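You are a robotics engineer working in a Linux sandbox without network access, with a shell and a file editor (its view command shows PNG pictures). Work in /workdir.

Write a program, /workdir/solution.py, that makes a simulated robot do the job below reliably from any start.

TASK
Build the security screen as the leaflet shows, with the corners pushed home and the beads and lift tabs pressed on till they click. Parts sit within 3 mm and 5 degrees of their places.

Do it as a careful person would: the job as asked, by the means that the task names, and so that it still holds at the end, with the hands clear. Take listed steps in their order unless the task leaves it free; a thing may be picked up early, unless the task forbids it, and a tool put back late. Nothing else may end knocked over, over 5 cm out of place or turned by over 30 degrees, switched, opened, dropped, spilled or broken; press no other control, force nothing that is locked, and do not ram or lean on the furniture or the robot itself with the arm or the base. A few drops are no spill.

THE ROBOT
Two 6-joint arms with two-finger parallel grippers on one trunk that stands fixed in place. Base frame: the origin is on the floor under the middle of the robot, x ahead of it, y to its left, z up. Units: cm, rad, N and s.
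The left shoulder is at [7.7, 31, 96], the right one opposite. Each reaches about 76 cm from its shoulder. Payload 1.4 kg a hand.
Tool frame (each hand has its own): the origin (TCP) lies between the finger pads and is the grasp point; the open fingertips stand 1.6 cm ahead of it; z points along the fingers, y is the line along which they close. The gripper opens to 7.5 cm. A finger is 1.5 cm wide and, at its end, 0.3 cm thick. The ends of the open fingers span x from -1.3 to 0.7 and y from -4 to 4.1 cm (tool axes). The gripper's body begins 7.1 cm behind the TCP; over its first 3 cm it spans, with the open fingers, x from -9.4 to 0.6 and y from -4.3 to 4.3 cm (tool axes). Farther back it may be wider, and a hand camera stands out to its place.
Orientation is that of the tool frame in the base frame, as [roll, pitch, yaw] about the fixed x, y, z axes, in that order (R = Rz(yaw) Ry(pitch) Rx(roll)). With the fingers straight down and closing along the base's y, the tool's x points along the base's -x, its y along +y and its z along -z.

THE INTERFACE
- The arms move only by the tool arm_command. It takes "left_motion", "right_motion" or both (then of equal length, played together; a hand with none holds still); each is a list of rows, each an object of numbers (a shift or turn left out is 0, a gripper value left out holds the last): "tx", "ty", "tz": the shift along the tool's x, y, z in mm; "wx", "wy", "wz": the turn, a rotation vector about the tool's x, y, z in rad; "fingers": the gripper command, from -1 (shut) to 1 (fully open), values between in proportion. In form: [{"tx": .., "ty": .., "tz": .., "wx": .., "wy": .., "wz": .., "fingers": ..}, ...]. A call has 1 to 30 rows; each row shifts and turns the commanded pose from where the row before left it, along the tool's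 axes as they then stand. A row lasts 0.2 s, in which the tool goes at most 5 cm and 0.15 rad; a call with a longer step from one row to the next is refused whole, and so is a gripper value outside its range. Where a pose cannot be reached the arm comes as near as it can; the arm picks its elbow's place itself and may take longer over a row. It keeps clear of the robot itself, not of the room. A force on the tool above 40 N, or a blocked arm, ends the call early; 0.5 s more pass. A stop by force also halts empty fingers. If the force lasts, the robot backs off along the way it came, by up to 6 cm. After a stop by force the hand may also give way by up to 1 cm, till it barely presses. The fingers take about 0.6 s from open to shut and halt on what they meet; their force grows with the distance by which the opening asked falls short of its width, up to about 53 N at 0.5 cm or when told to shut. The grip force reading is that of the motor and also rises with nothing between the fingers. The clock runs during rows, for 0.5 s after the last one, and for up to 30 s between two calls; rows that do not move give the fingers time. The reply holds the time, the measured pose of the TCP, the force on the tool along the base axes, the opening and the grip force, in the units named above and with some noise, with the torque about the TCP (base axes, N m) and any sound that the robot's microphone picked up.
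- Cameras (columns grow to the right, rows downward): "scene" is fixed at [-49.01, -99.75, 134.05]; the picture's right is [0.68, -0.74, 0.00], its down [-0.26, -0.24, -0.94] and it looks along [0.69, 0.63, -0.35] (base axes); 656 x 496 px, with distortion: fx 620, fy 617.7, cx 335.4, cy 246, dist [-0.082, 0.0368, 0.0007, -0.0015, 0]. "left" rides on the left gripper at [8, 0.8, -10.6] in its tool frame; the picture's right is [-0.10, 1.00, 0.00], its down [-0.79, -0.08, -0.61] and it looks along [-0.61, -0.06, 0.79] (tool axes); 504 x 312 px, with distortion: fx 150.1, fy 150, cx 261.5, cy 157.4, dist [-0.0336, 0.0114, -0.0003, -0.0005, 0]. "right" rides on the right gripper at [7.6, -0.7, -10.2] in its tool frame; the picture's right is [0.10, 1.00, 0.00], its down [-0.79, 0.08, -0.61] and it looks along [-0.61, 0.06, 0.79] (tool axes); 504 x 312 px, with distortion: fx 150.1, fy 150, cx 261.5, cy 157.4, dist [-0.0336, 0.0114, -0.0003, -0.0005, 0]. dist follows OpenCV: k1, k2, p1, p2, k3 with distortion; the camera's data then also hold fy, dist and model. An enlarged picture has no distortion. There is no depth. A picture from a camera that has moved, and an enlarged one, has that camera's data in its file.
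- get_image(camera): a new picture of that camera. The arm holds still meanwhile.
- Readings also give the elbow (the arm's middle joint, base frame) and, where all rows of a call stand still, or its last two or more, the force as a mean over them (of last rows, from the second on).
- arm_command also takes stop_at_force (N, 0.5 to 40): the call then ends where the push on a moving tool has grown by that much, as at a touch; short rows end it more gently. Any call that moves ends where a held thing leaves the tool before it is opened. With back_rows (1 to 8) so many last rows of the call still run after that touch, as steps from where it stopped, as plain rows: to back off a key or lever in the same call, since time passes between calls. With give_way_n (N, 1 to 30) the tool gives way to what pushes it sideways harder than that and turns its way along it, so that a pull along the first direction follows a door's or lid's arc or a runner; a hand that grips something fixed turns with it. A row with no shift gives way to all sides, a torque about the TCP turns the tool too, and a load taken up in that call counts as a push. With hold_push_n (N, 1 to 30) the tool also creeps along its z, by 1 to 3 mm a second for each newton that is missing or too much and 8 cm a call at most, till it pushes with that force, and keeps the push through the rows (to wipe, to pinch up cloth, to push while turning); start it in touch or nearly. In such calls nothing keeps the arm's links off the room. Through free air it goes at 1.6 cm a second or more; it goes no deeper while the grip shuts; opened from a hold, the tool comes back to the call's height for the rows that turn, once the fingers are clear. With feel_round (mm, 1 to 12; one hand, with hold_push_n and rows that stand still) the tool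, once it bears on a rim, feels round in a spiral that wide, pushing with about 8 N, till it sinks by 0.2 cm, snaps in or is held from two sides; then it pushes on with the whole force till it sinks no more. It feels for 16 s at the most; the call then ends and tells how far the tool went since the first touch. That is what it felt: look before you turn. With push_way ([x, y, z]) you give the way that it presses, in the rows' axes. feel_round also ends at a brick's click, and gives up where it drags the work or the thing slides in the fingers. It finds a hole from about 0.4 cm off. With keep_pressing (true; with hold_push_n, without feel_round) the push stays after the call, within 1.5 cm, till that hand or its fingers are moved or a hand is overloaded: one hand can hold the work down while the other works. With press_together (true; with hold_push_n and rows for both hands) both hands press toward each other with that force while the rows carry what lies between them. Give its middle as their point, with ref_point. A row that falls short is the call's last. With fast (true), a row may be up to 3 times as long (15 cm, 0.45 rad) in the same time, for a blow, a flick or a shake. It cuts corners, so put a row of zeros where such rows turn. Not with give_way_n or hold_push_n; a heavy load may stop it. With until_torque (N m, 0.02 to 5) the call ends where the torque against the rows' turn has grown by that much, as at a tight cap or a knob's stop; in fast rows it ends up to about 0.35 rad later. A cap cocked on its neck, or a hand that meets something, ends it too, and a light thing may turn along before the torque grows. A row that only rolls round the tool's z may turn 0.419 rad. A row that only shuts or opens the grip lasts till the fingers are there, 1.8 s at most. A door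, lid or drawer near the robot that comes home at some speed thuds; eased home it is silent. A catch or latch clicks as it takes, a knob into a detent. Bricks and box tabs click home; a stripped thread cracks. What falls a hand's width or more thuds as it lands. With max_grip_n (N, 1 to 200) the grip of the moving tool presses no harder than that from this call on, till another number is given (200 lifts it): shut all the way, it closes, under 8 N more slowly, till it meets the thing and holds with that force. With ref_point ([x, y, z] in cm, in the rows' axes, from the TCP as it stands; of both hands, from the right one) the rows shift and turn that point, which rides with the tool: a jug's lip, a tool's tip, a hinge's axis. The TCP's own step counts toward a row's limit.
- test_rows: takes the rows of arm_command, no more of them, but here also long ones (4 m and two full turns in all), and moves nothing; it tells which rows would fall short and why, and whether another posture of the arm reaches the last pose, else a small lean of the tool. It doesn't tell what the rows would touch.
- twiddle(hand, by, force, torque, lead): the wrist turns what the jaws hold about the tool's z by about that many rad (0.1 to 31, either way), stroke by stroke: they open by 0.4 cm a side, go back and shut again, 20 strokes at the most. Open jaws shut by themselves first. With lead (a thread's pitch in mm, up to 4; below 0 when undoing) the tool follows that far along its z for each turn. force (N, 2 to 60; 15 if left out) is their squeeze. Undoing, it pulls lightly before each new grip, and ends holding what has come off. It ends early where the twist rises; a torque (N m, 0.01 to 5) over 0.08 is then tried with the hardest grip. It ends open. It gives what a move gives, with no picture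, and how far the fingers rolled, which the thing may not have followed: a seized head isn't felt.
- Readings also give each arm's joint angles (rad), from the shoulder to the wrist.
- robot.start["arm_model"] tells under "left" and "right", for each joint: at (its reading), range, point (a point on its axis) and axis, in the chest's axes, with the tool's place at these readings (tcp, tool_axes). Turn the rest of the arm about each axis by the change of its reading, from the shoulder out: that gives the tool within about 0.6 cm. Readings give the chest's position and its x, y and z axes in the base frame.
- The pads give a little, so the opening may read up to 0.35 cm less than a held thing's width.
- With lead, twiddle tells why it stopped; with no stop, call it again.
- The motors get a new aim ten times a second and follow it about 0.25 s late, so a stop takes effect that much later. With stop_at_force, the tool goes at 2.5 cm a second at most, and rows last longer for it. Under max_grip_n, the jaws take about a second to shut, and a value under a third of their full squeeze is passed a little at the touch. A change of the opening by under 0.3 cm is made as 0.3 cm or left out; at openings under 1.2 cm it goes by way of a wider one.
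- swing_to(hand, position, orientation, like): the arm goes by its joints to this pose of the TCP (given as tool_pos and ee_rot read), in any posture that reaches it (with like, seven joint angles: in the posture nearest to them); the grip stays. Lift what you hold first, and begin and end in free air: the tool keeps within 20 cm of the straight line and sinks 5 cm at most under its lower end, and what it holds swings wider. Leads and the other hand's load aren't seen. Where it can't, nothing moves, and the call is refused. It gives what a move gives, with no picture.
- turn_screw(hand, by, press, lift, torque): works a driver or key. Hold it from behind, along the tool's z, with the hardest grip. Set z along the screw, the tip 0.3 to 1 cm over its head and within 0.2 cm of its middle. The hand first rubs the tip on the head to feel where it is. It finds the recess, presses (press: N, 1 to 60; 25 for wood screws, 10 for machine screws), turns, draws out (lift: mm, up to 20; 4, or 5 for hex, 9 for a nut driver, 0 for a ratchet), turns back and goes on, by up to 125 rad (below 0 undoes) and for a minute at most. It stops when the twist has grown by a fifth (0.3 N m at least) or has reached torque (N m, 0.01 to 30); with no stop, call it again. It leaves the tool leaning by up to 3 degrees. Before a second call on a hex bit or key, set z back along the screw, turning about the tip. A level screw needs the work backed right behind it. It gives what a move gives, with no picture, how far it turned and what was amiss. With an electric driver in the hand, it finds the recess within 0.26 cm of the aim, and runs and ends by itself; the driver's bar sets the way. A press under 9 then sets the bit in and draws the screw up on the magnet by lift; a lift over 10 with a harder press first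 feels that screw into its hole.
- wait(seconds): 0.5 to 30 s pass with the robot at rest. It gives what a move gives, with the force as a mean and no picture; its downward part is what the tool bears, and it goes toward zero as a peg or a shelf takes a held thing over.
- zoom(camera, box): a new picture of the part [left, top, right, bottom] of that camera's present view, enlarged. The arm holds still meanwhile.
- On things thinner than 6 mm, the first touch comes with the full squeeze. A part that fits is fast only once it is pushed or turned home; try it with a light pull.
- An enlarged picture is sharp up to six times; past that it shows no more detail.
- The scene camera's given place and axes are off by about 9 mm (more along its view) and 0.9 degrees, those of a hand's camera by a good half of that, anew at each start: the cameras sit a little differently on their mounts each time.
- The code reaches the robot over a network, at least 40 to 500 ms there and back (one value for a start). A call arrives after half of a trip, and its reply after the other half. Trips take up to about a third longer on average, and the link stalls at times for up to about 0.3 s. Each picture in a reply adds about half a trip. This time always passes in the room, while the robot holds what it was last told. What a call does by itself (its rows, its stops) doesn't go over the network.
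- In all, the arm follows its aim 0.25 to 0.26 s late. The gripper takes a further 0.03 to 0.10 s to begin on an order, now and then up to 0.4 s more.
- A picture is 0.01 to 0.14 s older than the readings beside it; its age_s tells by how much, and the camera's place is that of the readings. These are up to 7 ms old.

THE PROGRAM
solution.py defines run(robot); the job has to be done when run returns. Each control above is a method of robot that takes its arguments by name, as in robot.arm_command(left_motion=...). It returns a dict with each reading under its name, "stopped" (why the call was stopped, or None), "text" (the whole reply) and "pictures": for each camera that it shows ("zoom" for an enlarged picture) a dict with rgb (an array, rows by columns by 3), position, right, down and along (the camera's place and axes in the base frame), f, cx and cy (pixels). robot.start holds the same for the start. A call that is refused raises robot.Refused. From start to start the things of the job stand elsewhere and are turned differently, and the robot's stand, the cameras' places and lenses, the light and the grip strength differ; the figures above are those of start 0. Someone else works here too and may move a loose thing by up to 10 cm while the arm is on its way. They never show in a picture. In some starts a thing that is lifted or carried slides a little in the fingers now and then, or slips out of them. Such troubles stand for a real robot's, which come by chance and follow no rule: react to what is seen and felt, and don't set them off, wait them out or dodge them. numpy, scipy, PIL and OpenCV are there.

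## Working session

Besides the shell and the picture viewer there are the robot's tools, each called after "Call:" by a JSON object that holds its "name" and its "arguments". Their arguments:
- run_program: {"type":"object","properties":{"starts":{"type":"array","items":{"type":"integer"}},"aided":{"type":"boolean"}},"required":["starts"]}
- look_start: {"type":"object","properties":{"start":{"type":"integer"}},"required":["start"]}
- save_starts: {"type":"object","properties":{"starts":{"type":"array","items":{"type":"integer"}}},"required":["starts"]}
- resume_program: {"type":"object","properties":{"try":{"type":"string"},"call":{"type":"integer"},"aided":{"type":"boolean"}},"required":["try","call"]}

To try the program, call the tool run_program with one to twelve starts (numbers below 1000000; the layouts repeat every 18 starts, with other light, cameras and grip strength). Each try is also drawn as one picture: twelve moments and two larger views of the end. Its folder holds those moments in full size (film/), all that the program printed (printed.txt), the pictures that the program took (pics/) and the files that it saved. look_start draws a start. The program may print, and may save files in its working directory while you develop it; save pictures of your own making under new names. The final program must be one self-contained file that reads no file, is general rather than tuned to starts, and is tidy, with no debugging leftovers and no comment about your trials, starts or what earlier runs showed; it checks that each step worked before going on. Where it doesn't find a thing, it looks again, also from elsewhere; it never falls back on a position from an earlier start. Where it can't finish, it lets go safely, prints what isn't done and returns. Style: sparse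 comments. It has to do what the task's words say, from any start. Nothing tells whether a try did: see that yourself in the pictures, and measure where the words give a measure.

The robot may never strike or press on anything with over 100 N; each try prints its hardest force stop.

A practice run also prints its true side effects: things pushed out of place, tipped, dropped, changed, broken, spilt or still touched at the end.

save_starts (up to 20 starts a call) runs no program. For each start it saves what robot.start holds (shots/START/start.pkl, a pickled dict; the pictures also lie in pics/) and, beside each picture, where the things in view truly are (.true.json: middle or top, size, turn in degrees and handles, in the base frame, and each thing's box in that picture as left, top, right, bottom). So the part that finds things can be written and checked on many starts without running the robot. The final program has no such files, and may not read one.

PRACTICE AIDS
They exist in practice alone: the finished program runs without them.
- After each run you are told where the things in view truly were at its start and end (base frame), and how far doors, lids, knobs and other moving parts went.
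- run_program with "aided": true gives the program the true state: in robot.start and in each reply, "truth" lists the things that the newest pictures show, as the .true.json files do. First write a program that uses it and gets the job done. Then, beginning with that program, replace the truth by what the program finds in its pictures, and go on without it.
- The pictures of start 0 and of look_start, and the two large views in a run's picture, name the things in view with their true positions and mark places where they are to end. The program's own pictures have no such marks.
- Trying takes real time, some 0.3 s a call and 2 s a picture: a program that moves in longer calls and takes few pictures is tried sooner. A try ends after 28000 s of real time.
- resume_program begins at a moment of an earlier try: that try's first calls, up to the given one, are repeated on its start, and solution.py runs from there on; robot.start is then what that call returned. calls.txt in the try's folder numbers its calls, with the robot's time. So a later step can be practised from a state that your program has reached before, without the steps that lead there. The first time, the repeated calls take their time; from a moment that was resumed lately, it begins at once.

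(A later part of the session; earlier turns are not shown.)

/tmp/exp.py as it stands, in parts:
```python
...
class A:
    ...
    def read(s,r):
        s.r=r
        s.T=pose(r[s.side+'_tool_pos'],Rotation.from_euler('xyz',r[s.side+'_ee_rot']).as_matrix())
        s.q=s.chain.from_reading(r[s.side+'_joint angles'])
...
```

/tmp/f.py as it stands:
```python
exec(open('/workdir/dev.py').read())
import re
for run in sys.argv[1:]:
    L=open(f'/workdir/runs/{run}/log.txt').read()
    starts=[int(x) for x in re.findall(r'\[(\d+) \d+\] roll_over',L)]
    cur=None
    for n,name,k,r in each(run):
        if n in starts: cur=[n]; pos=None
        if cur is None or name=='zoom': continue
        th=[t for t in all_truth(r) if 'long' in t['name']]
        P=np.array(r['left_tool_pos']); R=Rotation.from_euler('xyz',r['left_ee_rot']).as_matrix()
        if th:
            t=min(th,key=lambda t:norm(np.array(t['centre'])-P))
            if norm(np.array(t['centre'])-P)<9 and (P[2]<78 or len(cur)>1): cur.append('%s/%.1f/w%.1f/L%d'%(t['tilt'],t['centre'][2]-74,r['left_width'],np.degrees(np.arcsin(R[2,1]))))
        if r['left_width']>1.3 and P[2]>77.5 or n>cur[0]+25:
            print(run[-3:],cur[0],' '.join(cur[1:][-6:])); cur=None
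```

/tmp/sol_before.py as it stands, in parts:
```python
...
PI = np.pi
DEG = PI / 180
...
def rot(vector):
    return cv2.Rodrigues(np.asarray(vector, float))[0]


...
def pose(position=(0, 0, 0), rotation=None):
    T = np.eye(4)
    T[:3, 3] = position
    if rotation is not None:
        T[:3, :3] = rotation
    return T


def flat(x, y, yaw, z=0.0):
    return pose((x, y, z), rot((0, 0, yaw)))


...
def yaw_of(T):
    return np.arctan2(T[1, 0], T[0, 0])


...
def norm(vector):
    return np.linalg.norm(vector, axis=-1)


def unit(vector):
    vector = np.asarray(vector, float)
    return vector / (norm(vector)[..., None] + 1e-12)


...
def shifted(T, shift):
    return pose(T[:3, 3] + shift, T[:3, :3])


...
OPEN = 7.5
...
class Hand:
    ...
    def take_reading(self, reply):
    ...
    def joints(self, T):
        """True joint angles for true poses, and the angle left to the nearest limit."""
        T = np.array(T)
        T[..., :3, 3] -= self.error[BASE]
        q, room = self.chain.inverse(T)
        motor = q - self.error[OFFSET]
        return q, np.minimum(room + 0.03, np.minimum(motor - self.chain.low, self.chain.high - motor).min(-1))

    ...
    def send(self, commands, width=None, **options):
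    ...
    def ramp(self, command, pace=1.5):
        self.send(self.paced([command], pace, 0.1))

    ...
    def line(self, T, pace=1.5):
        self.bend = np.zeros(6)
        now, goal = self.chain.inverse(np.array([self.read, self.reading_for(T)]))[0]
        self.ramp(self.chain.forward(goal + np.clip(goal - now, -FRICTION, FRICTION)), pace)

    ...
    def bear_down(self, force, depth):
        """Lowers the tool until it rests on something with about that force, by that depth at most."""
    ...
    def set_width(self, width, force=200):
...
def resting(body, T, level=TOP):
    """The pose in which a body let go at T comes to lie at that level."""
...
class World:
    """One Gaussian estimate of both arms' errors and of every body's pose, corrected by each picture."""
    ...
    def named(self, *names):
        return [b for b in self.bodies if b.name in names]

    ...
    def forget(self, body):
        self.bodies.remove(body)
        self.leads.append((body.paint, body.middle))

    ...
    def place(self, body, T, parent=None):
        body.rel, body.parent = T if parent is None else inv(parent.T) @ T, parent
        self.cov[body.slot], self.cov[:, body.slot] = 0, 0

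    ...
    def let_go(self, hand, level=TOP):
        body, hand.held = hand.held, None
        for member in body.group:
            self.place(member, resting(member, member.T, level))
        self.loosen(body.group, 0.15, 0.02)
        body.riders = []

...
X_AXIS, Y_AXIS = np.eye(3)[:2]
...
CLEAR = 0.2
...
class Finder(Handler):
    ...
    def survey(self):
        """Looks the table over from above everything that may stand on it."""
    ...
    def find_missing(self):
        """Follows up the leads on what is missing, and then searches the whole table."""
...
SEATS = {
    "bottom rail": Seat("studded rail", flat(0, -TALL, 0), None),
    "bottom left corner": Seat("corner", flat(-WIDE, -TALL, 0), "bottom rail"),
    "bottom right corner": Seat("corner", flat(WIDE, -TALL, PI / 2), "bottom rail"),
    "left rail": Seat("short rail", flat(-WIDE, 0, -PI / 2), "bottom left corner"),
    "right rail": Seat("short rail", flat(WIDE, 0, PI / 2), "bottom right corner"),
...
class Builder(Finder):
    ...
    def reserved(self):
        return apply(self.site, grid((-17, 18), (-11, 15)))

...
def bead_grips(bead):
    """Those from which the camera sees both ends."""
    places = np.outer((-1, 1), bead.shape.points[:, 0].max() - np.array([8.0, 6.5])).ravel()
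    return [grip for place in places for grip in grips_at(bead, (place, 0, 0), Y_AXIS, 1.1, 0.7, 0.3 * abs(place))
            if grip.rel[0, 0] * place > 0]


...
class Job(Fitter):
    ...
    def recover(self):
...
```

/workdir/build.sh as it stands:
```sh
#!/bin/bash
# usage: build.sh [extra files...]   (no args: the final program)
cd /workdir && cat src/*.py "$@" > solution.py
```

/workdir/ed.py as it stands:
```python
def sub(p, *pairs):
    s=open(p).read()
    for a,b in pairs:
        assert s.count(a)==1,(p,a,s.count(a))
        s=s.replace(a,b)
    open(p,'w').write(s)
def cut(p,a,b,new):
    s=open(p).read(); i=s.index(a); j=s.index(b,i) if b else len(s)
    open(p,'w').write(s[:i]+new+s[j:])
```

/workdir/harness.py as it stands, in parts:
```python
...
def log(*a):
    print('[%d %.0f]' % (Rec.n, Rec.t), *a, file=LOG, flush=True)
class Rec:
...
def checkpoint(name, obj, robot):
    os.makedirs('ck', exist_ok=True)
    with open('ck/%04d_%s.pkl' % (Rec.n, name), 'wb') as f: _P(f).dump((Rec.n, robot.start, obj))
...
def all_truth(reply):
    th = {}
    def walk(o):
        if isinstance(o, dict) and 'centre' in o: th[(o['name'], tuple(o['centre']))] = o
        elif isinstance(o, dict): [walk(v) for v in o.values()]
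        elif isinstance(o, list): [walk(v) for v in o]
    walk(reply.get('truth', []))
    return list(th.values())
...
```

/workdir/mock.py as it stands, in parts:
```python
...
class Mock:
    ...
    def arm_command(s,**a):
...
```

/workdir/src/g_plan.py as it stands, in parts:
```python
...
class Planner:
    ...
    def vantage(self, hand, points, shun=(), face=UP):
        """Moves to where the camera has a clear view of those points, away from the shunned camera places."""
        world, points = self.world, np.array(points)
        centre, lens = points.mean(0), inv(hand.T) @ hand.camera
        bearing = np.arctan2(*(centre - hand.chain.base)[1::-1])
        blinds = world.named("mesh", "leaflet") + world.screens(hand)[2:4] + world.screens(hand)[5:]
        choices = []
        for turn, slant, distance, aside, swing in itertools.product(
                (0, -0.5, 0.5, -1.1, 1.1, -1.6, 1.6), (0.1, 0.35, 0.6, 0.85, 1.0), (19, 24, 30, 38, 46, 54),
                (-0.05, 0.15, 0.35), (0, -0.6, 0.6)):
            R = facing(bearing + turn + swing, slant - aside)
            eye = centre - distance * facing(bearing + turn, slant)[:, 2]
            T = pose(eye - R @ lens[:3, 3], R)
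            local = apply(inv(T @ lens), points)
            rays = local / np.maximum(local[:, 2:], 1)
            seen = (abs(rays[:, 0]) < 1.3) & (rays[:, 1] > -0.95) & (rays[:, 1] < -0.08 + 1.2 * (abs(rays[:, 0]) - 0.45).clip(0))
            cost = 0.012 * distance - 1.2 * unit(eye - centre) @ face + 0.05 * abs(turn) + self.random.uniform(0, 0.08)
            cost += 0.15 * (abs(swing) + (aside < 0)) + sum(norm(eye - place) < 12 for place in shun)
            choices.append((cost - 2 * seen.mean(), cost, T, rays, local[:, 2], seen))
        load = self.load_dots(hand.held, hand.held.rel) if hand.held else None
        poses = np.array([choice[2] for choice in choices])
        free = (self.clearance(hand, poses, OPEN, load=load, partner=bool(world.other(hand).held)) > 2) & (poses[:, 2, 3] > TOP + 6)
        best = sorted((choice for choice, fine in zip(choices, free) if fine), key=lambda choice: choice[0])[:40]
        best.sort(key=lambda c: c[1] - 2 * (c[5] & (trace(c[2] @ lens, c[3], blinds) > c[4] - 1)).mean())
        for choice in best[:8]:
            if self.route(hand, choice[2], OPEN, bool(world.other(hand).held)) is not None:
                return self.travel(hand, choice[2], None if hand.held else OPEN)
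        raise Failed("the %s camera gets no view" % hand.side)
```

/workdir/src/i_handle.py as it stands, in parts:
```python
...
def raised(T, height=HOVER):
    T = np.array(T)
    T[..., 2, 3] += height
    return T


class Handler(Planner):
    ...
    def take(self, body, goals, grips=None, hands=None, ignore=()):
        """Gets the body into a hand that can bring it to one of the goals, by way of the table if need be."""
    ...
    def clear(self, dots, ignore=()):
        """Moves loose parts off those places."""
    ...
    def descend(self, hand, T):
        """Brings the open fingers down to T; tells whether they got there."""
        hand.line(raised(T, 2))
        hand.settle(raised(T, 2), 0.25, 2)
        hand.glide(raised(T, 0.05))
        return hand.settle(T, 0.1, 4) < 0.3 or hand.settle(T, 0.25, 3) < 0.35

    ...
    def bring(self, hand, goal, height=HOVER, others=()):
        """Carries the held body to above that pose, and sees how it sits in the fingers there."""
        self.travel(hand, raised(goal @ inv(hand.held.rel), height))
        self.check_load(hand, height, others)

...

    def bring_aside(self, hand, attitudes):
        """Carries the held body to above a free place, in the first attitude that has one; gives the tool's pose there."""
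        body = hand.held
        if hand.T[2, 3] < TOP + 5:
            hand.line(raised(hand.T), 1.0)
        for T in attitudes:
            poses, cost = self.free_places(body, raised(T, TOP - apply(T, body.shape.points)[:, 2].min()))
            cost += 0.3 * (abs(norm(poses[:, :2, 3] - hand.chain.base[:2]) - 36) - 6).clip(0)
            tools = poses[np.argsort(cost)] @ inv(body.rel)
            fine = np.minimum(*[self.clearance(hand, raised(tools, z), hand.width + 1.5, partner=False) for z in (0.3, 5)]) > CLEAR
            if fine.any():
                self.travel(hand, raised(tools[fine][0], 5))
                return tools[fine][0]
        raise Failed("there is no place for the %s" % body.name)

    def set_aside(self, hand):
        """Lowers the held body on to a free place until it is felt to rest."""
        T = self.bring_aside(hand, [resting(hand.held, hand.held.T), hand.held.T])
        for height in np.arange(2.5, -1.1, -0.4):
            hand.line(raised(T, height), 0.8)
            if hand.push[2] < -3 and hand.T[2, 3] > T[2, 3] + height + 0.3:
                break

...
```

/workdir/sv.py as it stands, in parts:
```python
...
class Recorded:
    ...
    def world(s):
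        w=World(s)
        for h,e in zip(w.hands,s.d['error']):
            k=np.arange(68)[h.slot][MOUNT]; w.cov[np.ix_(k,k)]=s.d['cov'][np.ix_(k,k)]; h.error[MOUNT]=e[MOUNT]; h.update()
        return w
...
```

```bash
cd /workdir && python3 - <<'E'
exec(open('ed.py').read())
sub('src/i_handle.py',
("def bring_aside(self, hand, attitudes):","def bring_aside(self, hand, attitudes, spare):"),
("raised(tools, z), hand.width + 1.5, partner=False) for z in (0.3, 5)]) > CLEAR","raised(tools, z), hand.width + spare, partner=False) for z in (0.2, 5)]) > CLEAR"),
("hand.held.T), hand.held.T])","hand.held.T), hand.held.T], 1.5)"))
sub('src/g_plan.py',
("""        best = sorted((choice for""","""        free &= hand.joints(poses)[0][:, 2] > hand.chain.low[2] + 0.17
        best = sorted((choice for"""))
E
cat > exp/roll.py <<'E'

# drill: roll beads over
def _bead_truth(job, bead, tag):
    th = [t for t in all_truth(job.world.robot.last) if 'bead' in t['name']]
    if th:
        t = min(th, key=lambda t: norm(np.array(t['centre']) - bead.middle))
        log('TRUTH', tag, t['centre'], t['yaw'], t['tilt'], 'mine', bead.middle, round(yaw_of(bead.T) / DEG))
def roll_v(self, hand, v):
    log('roll_over', v)
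    bead = hand.held
    name, rel, level = bead.name, bead.rel, resting(bead, bead.T)
    T = self.bring_aside(hand, [level @ pose(rotation=rot(lean * DEG * X_AXIS)) for lean in (64, 61, 58, 55, 52)], 0.3)
    self.descend(hand, T)
    hand.bear_down(1.0, 0.6)
    back = -np.sign(hand.T[2, 1]) * unit(hand.T[:3, 1] * [1, 1, 0])
    with suppress(Failed):
        if v == 0:
            hand.set_width(hand.width + 0.35)
            hand.ramp(shifted(hand.command, 2.5 * back), 0.4)
        elif v == 1:
            hand.send([hand.command] * 2, 0, max_grip_n=1)
            hand.ramp(shifted(hand.command, 2.5 * back), 0.4)
        else:
            rows = hand.rows([shifted(hand.command, k * back) for k in (0.8, 1.8, 2.8, 3.8, 4.8)])
            for row in rows[3:]: row['fingers'] = 2 * (hand.grip_width + 0.35) / OPEN - 1
            hand.take_reading(hand.robot.arm_command(left_motion=rows))
    hand.set_width(hand.grip_width + 0.4)
    self.world.let_go(hand)
    hand.line(raised(hand.T), 1.2)
    self.world.forget(bead)
    self.find_missing()
    bead = min(self.world.named(name), key=lambda b: norm(b.middle - (T @ rel)[:3, 3]))
    self.world.place(bead, bead.T @ flat(0, 0, PI * (bead.T[:3, 0] @ (T @ rel)[:3, 0] < 0)))
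    return bead
def run(robot):
    robot = Rec(robot); job = Job(World(robot)); world = job.world; hand = world.left
    job.survey()
    for _ in range(4):
        try: job.find_missing(); break
        except Failed as e: log('FAILED', e)
    checkpoint('found', job, robot)
    job.clear(job.reserved[:, :2])
    name, seat = 'brown bead', 'bottom bead'
    for k in range(15):
        if Rec.n > 900: return
        try:
            job.find_missing(); bead = world.named(name)[0]
            goals = [raised(job.site @ SEATS[seat].place, 0.6) @ flat(0, 0, turn) for turn in (0, PI)]
            goal = job.take(bead, goals, bead_grips(bead), [hand])[1]
            job.bring(hand, goal, 2.4)
            log('ROLL', name, k % 3, 'width', hand.grip_width)
            _bead_truth(job, roll_v(job, hand, k % 3), 'after')
        except Failed as e:
            log('FAILED', e); checkpoint('fail', job, robot)
            try: job.recover()
            except Failed as e: log('FAILED', e)
E
./build.sh harness.py exp/trace.py exp/roll.py
```

```text
(no output)
```

Call:
{"name": "run_program", "arguments": {"starts": [116,121,122], "aided": true}}

```text
start 116: the program ran to its end; ended at 1054 s after 838 calls; force stops 0; side effects: none; picture: runs/035_start116/film.png
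truly, at the start (base frame, cm): studded bottom rail middle [35.8, -1.2, 74.9], turned 93.0 degrees; plain top rail middle [63.0, -13.7, 74.7], turned -71.0 degrees; security mesh panel middle [50.3, -47.8, 82.9], turned -2.0 degrees; short screen rail middle [63.3, 16.2, 74.7], turned 107.0 degrees; short screen rail middle [42.6, 38.9, 74.7], turned 108.0 degrees; screen corner stake middle [45.3, 9.8, 74.7], turned 47.0 degrees; screen corner stake middle [52.4, -8.8, 74.7], turned 61.0 degrees; screen corner stake middle [53.6, 38.8, 74.7], turned -96.0 degrees; screen corner stake middle [37.8, 19.8, 74.7], turned 102.0 degrees; short clamping bead middle [38.6, -26.6, 74.6], turned -22.0 degrees; short clamping bead middle [56.7, -33.2, 74.6], turned 13.0 degrees; long clamping bead middle [45.4, -60.9, 74.6], turned -145.0 degrees; long clamping bead middle [58.5, -39.3, 74.6], turned -1.0 degrees; lift tab middle [33.0, -18.0, 74.8], turned 10.0 degrees; lift tab middle [44.3, -34.1, 74.8], turned -56.0 degrees; slotted mesh stand middle [50.2, -48.0, 75.6], turned -92.0 degrees
truly, at the end (base frame, cm): studded bottom rail middle [67.0, 44.1, 74.9], turned 158.0 degrees; plain top rail middle [63.0, -13.7, 74.7], turned -71.0 degrees; security mesh panel middle [50.3, -47.8, 82.9], turned -2.0 degrees; short screen rail middle [63.3, 16.2, 74.7], turned 107.0 degrees; short screen rail middle [68.4, 35.2, 74.7], turned -6.0 degrees; screen corner stake middle [34.7, 46.3, 74.7], turned 23.0 degrees; screen corner stake middle [52.4, -8.8, 74.7], turned 61.0 degrees; screen corner stake middle [31.8, -8.1, 74.7], turned 160.0 degrees; screen corner stake middle [46.4, 47.6, 74.7], turned 163.0 degrees; short clamping bead middle [38.6, -26.6, 74.6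], turned -22.0 degrees; short clamping bead middle [56.7, -33.2, 74.6], turned 13.0 degrees; long clamping bead middle [36.1, 20.2, 74.6], turned 125.0 degrees; long clamping bead middle [58.5, -39.3, 74.6], turned -1.0 degrees; lift tab middle [33.0, -18.0, 74.8], turned 10.0 degrees; lift tab middle [44.3, -34.1, 74.8], turned -56.0 degrees; slotted mesh stand middle [50.2, -48.0, 75.6], turned -92.0 degrees

start 121: the program crashed; ended at 209 s after 154 calls; force stops 0; side effects: none; picture: runs/035_start121/film.png
truly, at the start (base frame, cm): studded bottom rail middle [39.1, -3.2, 74.9], turned -142.0 degrees; plain top rail middle [38.3, 32.7, 74.7], turned -86.0 degrees; security mesh panel middle [40.9, -34.9, 82.9], turned 10.0 degrees; short screen rail middle [57.2, 14.4, 74.7], turned -165.0 degrees; short screen rail middle [61.6, 30.8, 74.7], turned 91.0 degrees; screen corner stake middle [27.6, 21.3, 74.7], turned 112.0 degrees; screen corner stake middle [49.2, 29.4, 74.7], turned 67.0 degrees; screen corner stake middle [46.9, 51.9, 74.7], turned -153.0 degrees; screen corner stake middle [37.0, 58.2, 74.7], turned 111.0 degrees; short clamping bead middle [60.0, -1.1, 74.6], turned 97.0 degrees; short clamping bead middle [25.8, -6.8, 74.6], turned -94.0 degrees; long clamping bead middle [52.4, -19.7, 74.6], turned 16.0 degrees; long clamping bead middle [54.7, -27.5, 74.6], turned 8.0 degrees; lift tab middle [38.1, -15.5, 74.8], turned 130.0 degrees; lift tab middle [54.1, 0.3, 74.8], turned -162.0 degrees; slotted mesh stand middle [40.9, -35.1, 75.6], turned -80.0 degrees
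truly, at the end (base frame, cm): studded bottom rail middle [39.1, -3.2, 74.9], turned -142.0 degrees; plain top rail middle [30.3, 32.0, 74.7], turned -84.0 degrees; security mesh panel middle [40.9, -34.9, 82.9], turned 10.0 degrees; short screen rail middle [57.2, 14.4, 74.7], turned -165.0 degrees; short screen rail middle [61.6, 30.8, 74.7], turned 91.0 degrees; screen corner stake middle [26.8, 9.9, 74.7], turned 129.0 degrees; screen corner stake middle [49.2, 29.4, 74.7], turned 67.0 degrees; screen corner stake middle [46.9, 51.9, 74.7], turned -153.0 degrees; screen corner stake middle [34.3, 61.3, 74.7], turned 74.0 degrees; short clamping bead middle [60.0, -1.1, 74.6], turned 97.0 degrees; short clamping bead middle [25.8, -6.8, 74.6], turned -94.0 degrees; long clamping bead middle [52.4, -19.7, 74.6], turned 16.0 degrees; long clamping bead middle [54.7, -27.5, 74.6], turned 8.0 degrees; lift tab middle [38.1, -15.5, 74.8], turned 130.0 degrees; lift tab middle [54.1, 0.3, 74.8], turned -162.0 degrees; slotted mesh stand middle [40.9, -35.1, 75.6], turned -80.0 degrees
Traceback (most recent call last):
  File "solution.py", line 2869, in run
    job.clear(job.reserved[:, :2])
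    ~~~~~~~~~^^^^^^^^^^^^^^^^^^^^^
  File "solution.py", line 1387, in clear
    self.relay(body, [(self.world.left, self.fitting(body, all_grips(body)))], dots)
    ~~~~~~~~~~^^^^^^^^^^^^^^^^^^^^^^^^^^^^^^^^^^^^^^^^^^^^^^^^^^^^^^^^^^^^^^^^^^^^^^
  File "solution.py", line 2765, in g
    log(n, *map(_fmt, a)); return f(self, *a, **k)
                                  ~^^^^^^^^^^^^^^^
  File "solution.py", line 1323, in relay
    return self.rake(body)
           ~~~~~~~~~^^^^^^
  File "solution.py", line 2765, in g
    log(n, *map(_fmt, a)); return f(self, *a, **k)
                                  ~^^^^^^^^^^^^^^^
  File "solution.py", line 1360, in rake
    raise Failed("the %s could not be gripped where it lay" % body.name)
<run_path>.Failed: the top rail could not be gripped where it lay

start 122: the program crashed; ended at 268 s after 233 calls; force stops 0; side effects: none; picture: runs/035_start122/film.png
truly, at the start (base frame, cm): studded bottom rail middle [44.4, 0.7, 74.9], turned -88.0 degrees; plain top rail middle [62.5, 22.0, 74.7], turned 0.0 degrees; security mesh panel middle [55.2, -37.9, 82.9], turned 8.0 degrees; short screen rail middle [48.0, 35.6, 74.7], turned 2.0 degrees; short screen rail middle [73.0, 36.3, 74.7], turned 42.0 degrees; screen corner stake middle [61.4, 7.4, 74.7], turned 138.0 degrees; screen corner stake middle [43.2, 20.0, 74.7], turned 135.0 degrees; screen corner stake middle [43.1, 42.2, 74.7], turned 93.0 degrees; screen corner stake middle [35.3, 33.1, 74.7], turned -25.0 degrees; short clamping bead middle [40.0, -17.3, 74.6], turned 162.0 degrees; short clamping bead middle [61.0, -15.8, 74.6], turned 19.0 degrees; long clamping bead middle [52.7, -31.3, 74.6], turned -4.0 degrees; long clamping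 bead middle [63.5, -6.9, 74.6], turned -179.0 degrees; lift tab middle [53.6, 7.3, 74.8], turned -82.0 degrees; lift tab middle [32.8, -32.1, 74.8], turned -131.0 degrees; slotted mesh stand middle [55.2, -38.1, 75.6], turned -82.0 degrees
truly, at the end (base frame, cm): studded bottom rail middle [61.7, 57.6, 74.9], turned -3.0 degrees; plain top rail middle [62.5, 22.0, 74.7], turned -1.0 degrees; security mesh panel middle [55.2, -37.9, 82.9], turned 8.0 degrees; short screen rail middle [51.9, 0.3, 74.7], turned 8.0 degrees; short screen rail middle [73.0, 36.3, 74.7], turned 42.0 degrees; screen corner stake middle [61.4, 7.4, 74.7], turned 138.0 degrees; screen corner stake middle [34.0, 2.2, 74.7], turned -31.0 degrees; screen corner stake middle [44.9, 54.9, 74.7], turned 87.0 degrees; screen corner stake middle [33.6, 54.8, 74.7], turned -84.0 degrees; short clamping bead middle [40.0, -17.3, 74.6], turned 162.0 degrees; short clamping bead middle [61.0, -15.8, 74.6], turned 19.0 degrees; long clamping bead middle [52.7, -31.3, 74.6], turned -4.0 degrees; long clamping bead middle [63.5, -6.9, 74.6], turned -179.0 degrees; lift tab middle [53.6, 7.3, 74.8], turned -82.0 degrees; lift tab middle [32.8, -32.1, 74.8], turned -131.0 degrees; leaflet middle [86.8, 5.6, 87.3], turned -88.0 degrees
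Traceback (most recent call last):
  File "solution.py", line 2869, in run
    job.clear(job.reserved[:, :2])
    ~~~~~~~~~^^^^^^^^^^^^^^^^^^^^^
  File "solution.py", line 1387, in clear
    self.relay(body, [(self.world.left, self.fitting(body, all_grips(body)))], dots)
    ~~~~~~~~~~^^^^^^^^^^^^^^^^^^^^^^^^^^^^^^^^^^^^^^^^^^^^^^^^^^^^^^^^^^^^^^^^^^^^^^
  File "solution.py", line 2765, in g
    log(n, *map(_fmt, a)); return f(self, *a, **k)
                                  ~^^^^^^^^^^^^^^^
  File "solution.py", line 1323, in relay
    return self.rake(body)
           ~~~~~~~~~^^^^^^
  File "solution.py", line 2765, in g
    log(n, *map(_fmt, a)); return f(self, *a, **k)
                                  ~^^^^^^^^^^^^^^^
  File "solution.py", line 1360, in rake
    raise Failed("the %s could not be gripped where it lay" % body.name)
<run_path>.Failed: the top rail could not be gripped where it lay
```

```bash
cd /workdir && tools/lg 035_start116 0 2000 'ROLL|after|FAILED|reply' 110 | awk '/ROLL/{printf "\n%s v%s w%s",$1,$6,$8;next} /after/{printf " -> tilt %s at %s%s",$9,$5,$6;next} {printf " | %s",$0}'; echo; python3 /tmp/f.py 035_start116
```

```text
[274 v0 w1.03 -> tilt 0 at [41.4,24.0,
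[314 v1 w1.03 -> tilt 0 at [38.6,20.3,
[347 v2 w1.03 | [358 463] reply: None ["left hand out of reach, approached as far as the arm can: row 5 (row 5: the arm would  -> tilt 0 at [35.6,17.8,
[380 v0 w1.03 -> tilt 0 at [42.0,23.3,
[419 v1 w1.03 -> tilt 0 at [39.5,18.6,
[461 v2 w1.03 -> tilt 90 at [38.4,21.0,
[504 v0 w1.11 -> tilt 90 at [43.3,20.2,
[549 v1 w1.11 -> tilt 90 at [39.7,21.5,
[590 v2 w1.11 -> tilt 90 at [41.9,18.9,
[626 v0 w1.11 -> tilt 90 at [42.1,21.7,
[667 v1 w1.11 -> tilt 90 at [38.4,21.3,
[706 v2 w1.11 -> tilt 90 at [41.6,22.0,
[746 v0 w1.11 -> tilt 90 at [40.0,20.2,
[783 v1 w1.11 -> tilt 90 at [38.0,19.3,
[817 v2 w1.11 | [829 1042] reply: None ["left hand out of reach, approached as far as the arm can: row 5 (row 5: the arm would -> tilt 90 at [36.1,20.2,
116 274 66/0.7/w1.0/L64 66/0.7/w1.0/L65 0/0.6/w1.4/L65 0/0.6/w1.4/L66 0/0.6/w1.4/L66 0/0.6/w1.4/L66
116 314 66/0.8/w1.0/L65 66/0.8/w1.0/L65 67/0.8/w1.1/L66 68/0.8/w1.1/L66 0/0.6/w1.4/L67 0/0.6/w1.4/L67
116 347 65/0.8/w1.0/L64 65/0.8/w1.0/L64 66/0.8/w1.0/L65 0/0.6/w1.4/L65 0/0.6/w1.4/L65 0/0.6/w1.4/L66
116 380 66/0.8/w1.0/L65 66/0.8/w1.0/L65 0/0.6/w1.4/L66 0/0.6/w1.4/L67 0/0.6/w1.4/L67 0/0.6/w1.4/L66
116 419 66/0.7/w1.0/L65 66/0.7/w1.0/L65 67/0.8/w1.1/L66 67/0.8/w1.1/L66 0/0.6/w1.4/L66 0/0.6/w1.4/L66
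116 461 65/0.7/w1.0/L64 65/0.7/w1.0/L64 66/0.7/w1.0/L64 90/0.6/w1.4/L66 90/0.6/w1.4/L66 90/0.6/w1.4/L66
116 504 155/0.8/w1.1/L64 90/0.6/w1.4/L65 90/0.6/w1.4/L66 90/0.6/w1.4/L66 90/0.6/w1.4/L66 90/0.6/w1.4/L66
116 549 156/0.7/w1.1/L65 156/0.7/w1.1/L65 157/0.8/w1.2/L66 157/0.8/w1.2/L66 90/0.6/w1.5/L67 90/0.6/w1.6/L66
116 590 155/0.8/w1.1/L64 156/0.8/w1.1/L64 156/0.8/w1.1/L65 90/0.6/w1.5/L66 90/0.6/w1.5/L66 90/0.6/w1.5/L66
116 626 156/0.8/w1.1/L64 156/0.7/w1.1/L65 90/0.6/w1.5/L65 90/0.6/w1.5/L66 90/0.6/w1.5/L66 90/0.6/w1.5/L66
116 667 155/0.8/w1.1/L64 156/0.8/w1.1/L65 156/0.8/w1.2/L65 157/0.8/w1.2/L66 90/0.6/w1.5/L66 90/0.6/w1.5/L66
116 706 155/0.8/w1.1/L64 156/0.8/w1.1/L65 156/0.8/w1.1/L65 90/0.6/w1.5/L67 90/0.6/w1.5/L67 90/0.6/w1.5/L66
116 746 156/0.8/w1.1/L65 157/0.8/w1.1/L65 90/0.6/w1.5/L66 90/0.6/w1.5/L67 90/0.6/w1.5/L67 90/0.6/w1.5/L67
116 783 156/0.8/w1.1/L64 156/0.8/w1.1/L65 156/0.8/w1.2/L65 157/0.8/w1.2/L66 90/0.6/w1.5/L66 90/0.6/w1.6/L66
116 817 156/0.8/w1.1/L64 156/0.8/w1.1/L65 157/0.8/w1.1/L65 90/0.6/w1.5/L67 90/0.6/w1.5/L67 90/0.6/w1.5/L67
```

```bash
cd /workdir; ls; cat build.sh; wc src/*.py; cat src/m_trim.py
```

```text
ba.py
build.sh
dev.py
dims.py
ed.py
exp
exp_base.py
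fingfit.py
harness.py
kinfit.py
mock.py
montage.py
old
pics
plot.py
res.sh
runs
shots
solution.py
src
start0
stiff.py
sv.py
sv_err.pkl
tools
v
#!/bin/bash
# usage: build.sh [extra files...]   (no args: the final program)
cd /workdir && cat src/*.py "$@" > solution.py
    81    227   1791 src/a_math.py
    75    518   3948 src/b_kin.py
   133    901   6231 src/c_shapes.py
   182   1085   9105 src/d_edges.py
   224   1305  11499 src/e_hand.py
   251   1446  12776 src/f_world.py
   200   1440  11143 src/g_plan.py
    61    405   2734 src/h_grips.py
   319   1946  16579 src/i_handle.py
   218   1723  13717 src/j_find.py
   336   2196  18351 src/k_build.py
   276   1718  14946 src/l_mesh.py
   217   1183  10456 src/m_trim.py
    89    369   3813 src/n_job.py
  2662  16462 137089 total


# ---------------------------------------------------------------- beads and tabs

TAB_TRIES = 0.15 * np.array([(0, 0), (0, 0), (1, 0), (-1, 0), (0, 1), (0, -1)])
SQUEEZED_BEAD = 1.045  # the opening reads less on an upright bead, and more on one that lies on its side
# Where the fingers feel for a stray bead: how far inside its seat, how high, and how wide open.
SWEEPS = [(0.15, HEIGHT + 0.08, 3.0), (0.15, HEIGHT, 3.0)] + [(3.2, 0.9, 6.4)] * 3


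def tab_grips():
    """By the fin, with the fingertips just above the foot."""
    return grips_at(Body("tab", pose(TOP * UP)), (0, 0, 0), Y_AXIS, 0.34, 1.33, tilts=TILTS[2:6])


def bead_grips(bead):
    """Those from which the camera sees both ends."""
    places = np.outer((-1, 1), bead.shape.points[:, 0].max() - np.array([8.0, 6.5])).ravel()
    return [grip for place in places for grip in grips_at(bead, (place, 0, 0), Y_AXIS, 1.1, 0.7, 0.3 * abs(place))
            if grip.rel[0, 0] * place > 0]


class Fitter(MeshLayer):
    def take_for(self, seat, part, grips):
        """Brings a part to above the white tube beside its seat, where it shows best."""
        hand, goals = self.world.left, [raised(self.seat_of(seat), 0.6) @ flat(0, 0, turn) for turn in (0, PI)]
        goal = self.take(part, goals, grips, [hand], list(self.parts.values()))[1]
        hand.clicked = False
        self.unsettle(0.1, 0.008)
        self.bring(hand, shifted(goal, -1.6 * ("bead" in seat) * self.seat_of(seat)[:3, 1]), 2.4)
        if "tab" in seat and abs(apply(inv(part.rel), TIP * UP)[0]) > 0.8:
            raise Failed("the tab sits askew in the fingers")

    def leave(self, hand, spare=1.4, back=0.0):
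        """Lets go of the held part, and looks how it has come to lie."""
        part = hand.held
        hand.set_width(hand.width + spare)
        self.world.let_go(hand)
        if back:
            hand.line(shifted(hand.T, -back * np.sign(hand.T[2, 1]) * unit(hand.T[:3, 1] * [1, 1, 0])), 0.4)
        hand.line(raised(hand.T), 1.2)
        self.world.forget(part)
        self.find_missing()

    def over_seat(self, seat, offset, slope=0.0):
        """The tool's pose that has the held part that far from its seat."""
        part, goal = self.world.left.held, self.seat_of(seat) @ pose(offset, rot(-slope * Y_AXIS))
        return goal @ flat(0, 0, PI * (goal[:3, 0] @ part.T[:3, 0] < 0)) @ inv(part.rel)

    def hover(self, seat, offset, within):
        hand, part = self.world.left, self.world.left.held
        T = self.over_seat(seat, offset)
        hand.glide(T, 0.5)
        hand.settle(T, within, 4)
        self.world.doubt([part], 0.03, 0.003, lying=False)
        self.unsettle(0.03, 0.002)
        ends = apply(part.T, np.outer((-1, 1), X_AXIS) * part.shape.points[:, 0].max())
        self.world.look(hand, *[around(end, 2.5) for end in ends] if "bead" in seat else [around(part.middle, 3)])

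    def roll_over(self, hand):
        """Sets the held bead down leaning so far that it falls on its next face, the same way round each time."""
        name, rel, level = hand.held.name, hand.held.rel, resting(hand.held, hand.held.T)
        T = self.bring_aside(hand, [level @ pose(rotation=rot(lean * DEG * X_AXIS)) for lean in (56, 54, 52, 50)])
        self.descend(hand, T)
        self.leave(hand, 0.5, 2.0)
        bead = min(self.world.named(name), key=lambda b: norm(b.middle - (T @ rel)[:3, 3]))
        self.world.place(bead, bead.T @ flat(0, 0, PI * (bead.T[:3, 0] @ (T @ rel)[:3, 0] < 0)))

    def lay_bead(self, seat):
        """Dips one end in, clear of the walls, slides it into its corner and lets the other end sink."""
        world, hand = self.world, self.world.left
        bead = self.spare(seat, self.seat_of(seat)[None, :3, 3])
        self.take_for(seat, bead, bead_grips(bead))
        if hand.grip_width > SQUEEZED_BEAD:
            self.roll_over(hand)
            raise Failed("the %s lay on its side" % seat)
        for offset, within in (((0, -1.6, 2.1), 0.3), ((0, 0, 1.9), 0.2), ((0, 0, 1.5), 0.15)):
            self.hover(seat, offset, within)
        along, inward = self.seat_of(seat)[:3, :2].T
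        high = np.sign(hand.T[:3, 0] @ along)
        slope = high * 0.45 / bead.shape.points[:, 0].max()
        home = -0.1 if bead.name == "short bead" else 0.05
        for x, y, z, within in ((0.3, 0.3, 1.6, 0.2), (0.25, 0.3, 0.85, 0.15), (home, -0.06, 0.78, 0.08)):
            T = self.over_seat(seat, (high * x, y, z), slope)
            if y > 0:
                hand.glide(T, 0.4)
            hand.settle(T, within, 6, onward=[-high * along, -inward] * (y < 0))
        hand.set_width(hand.width + 0.6)
        hand.held, self.parts[seat] = None, bead
        world.place(bead, raised(self.seat_of(seat), 0.1))
        hand.line(raised(hand.T), 1.2)

    def press_bead(self, seat):
        """Presses a bead till it clicks; tells whether it is felt to lie down in the frame."""
        hand = self.world.left
        for place in (0, -6, 6):
            T = self.touch(hand, apply(self.seat_of(seat), (place, 0, 1.3)))
            if self.press_home(T):
                self.fasten(seat)
            down = hand.T[2, 3] < T[2, 3] + 0.38
            hand.line(raised(hand.T, 3))
            if self.done(seat) or not down:
                break
        return down

    def take_out(self, seat, roll):
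        """Lifts a bead out of its seat, or sweeps it up off the mesh, and lays it on the table, where it shows."""
        world, hand, bead = self.world, self.world.left, self.parts[seat]
        for inward, height, opening in SWEEPS:
            world.place(bead, self.seat_of(seat) @ pose((0, inward, 0.1)))
            grips = grips_at(bead, (0, 0, 0), Y_AXIS, 1.1, height, tilts=TILTS[2:6])
            T = bead.T @ grips[self.effort(hand, grips, bead.T).argmin()].rel
            self.travel(hand, raised(T), opening)
            self.descend(hand, T)
            lifted = False
            with suppress(Failed):
                self.close_on(hand, bead, 1.1)
                hand.line(raised(hand.T), 0.6)
                lifted = hand.width > hand.grip_width - 0.3
            if lifted:
                del self.parts[seat]
                if roll:
                    return self.roll_over(hand)
                self.set_aside(hand)
                return self.leave(hand)
            hand.held = None
            hand.line(raised(T), 1.0)
        world.place(bead, self.seat_of(seat))
        world.forget(bead)
        raise Failed("the %s is not in the frame" % seat)

    def fit_bead(self, seat):
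        """A bead that lies in the frame and doesn't click is drawn to its rail; failing that, it is laid anew,
        and in the end taken to be upside down."""
        if self.done(seat):
            return
        for attempt in range(4):
            if seat not in self.parts:
                self.square_up(0.2)
                self.lay_bead(seat)
            down = self.press_bead(seat)
            if down and not self.done(seat):
                with suppress(Failed):
                    self.view_frame()
                    self.push_in(SEATS[seat].anchor)
                self.empty(self.world.left)
                self.press_bead(seat)
            if self.done(seat):
                return
            self.take_out(seat, down and attempt > 0)
        raise Failed("the %s does not click" % seat)

    def press_home(self, T):
        """Presses down at T, harder and harder, until a click is heard."""
        hand = self.world.left
        trim = between(hand.reading_for(hand.T), hand.command) * [1, 1, 0, 1, 1, 1]
        with suppress(Failed):
            for force in (3, 8, 12, 16, 20, 24, 28):
                if not hand.clicked:
                    hand.press(nudged(T, trim), -force * UP)
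                    trim += 0.3 * between(hand.T, T) * [1, 1, 0, 1, 1, 1]
        hand.press(hand.T, -0.5 * UP)
        clicked, hand.clicked = hand.clicked, False
        return clicked

    def stand_up(self, tab):
        """Turns a tab that lies on its side or end far enough for it to fall on its foot."""
        axis = unit(np.cross(tab.T[:3, 2], UP))
        base = nudged(tab.T, np.r_[0, 0, 0, 62 * DEG * axis])
        base[2, 3] += TOP + 0.03 - apply(base, tab.shape.points)[:, 2].min()
        grips = all_grips(tab)
        poses, cost = self.free_places(tab, base)
        onward = self.effort(self.world.left, tab_grips(), [resting(tab, T) for T in poses]).min(1).clip(max=8)
        choices = []
        for hand in self.world.hands:
            now = self.usable(hand, self.fitting(tab, grips), tab.T, [tab])
            if now:
                total = cost + onward + (self.effort(hand, now, poses) + self.effort(hand, now, tab.T)).min(1)
                choices += [(total[i], i, hand, now) for i in np.argsort(total)[:40] if total[i] < np.inf]
        for _, i, hand, now in sorted(choices, key=lambda choice: choice[0]):
            grip = self.best_way(tab, hand, now, [poses[i]])[1]
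            if grip:
                self.pick(hand, tab, grip)
                self.bring(hand, poses[i])
                self.lower(hand, poses[i])
                return self.leave(hand)
        turning = [g for g in grips if -0.45 < (base @ g.rel)[2, 0] * -1 < 0.68]
        self.relay(tab, [(hand, turning) for hand in self.world.hands])

    def fit_tab(self, seat):
        hand, place = self.world.left, self.seat_of(seat)[None, :3, 3]
        if self.done(seat):
            return
        self.parts.pop(seat, None)
        for _ in range(5):
            tab = self.spare(seat, place)
            if tab.T[2, 2] > 0.9:
                break
            self.stand_up(tab)
        else:
            raise Failed("a tab does not stand up")
        self.take_for(seat, tab, tab_grips())
        for x, y in TAB_TRIES:
            for height, within in ((1.8, 0.15), (0.9, 0.06)):
                self.hover(seat, (x, y, height), within)
            hand.settle(self.over_seat(seat, (x, y, 0.65)), 0.04, 8)
            T = self.over_seat(seat, (x, y, 0.1))
            hand.glide(T, 0.2)
            if self.press_home(T):
                hand.set_width(hand.width + 1.2)
                hand.held, self.parts[seat] = None, tab
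                self.fasten(seat)
                return hand.line(raised(hand.T))
            hand.line(raised(hand.T, 2.5), 0.8)
            self.unsettle(0.2, 0.01)
            self.check_load(hand)
        raise Failed("the %s does not click" % seat)
```

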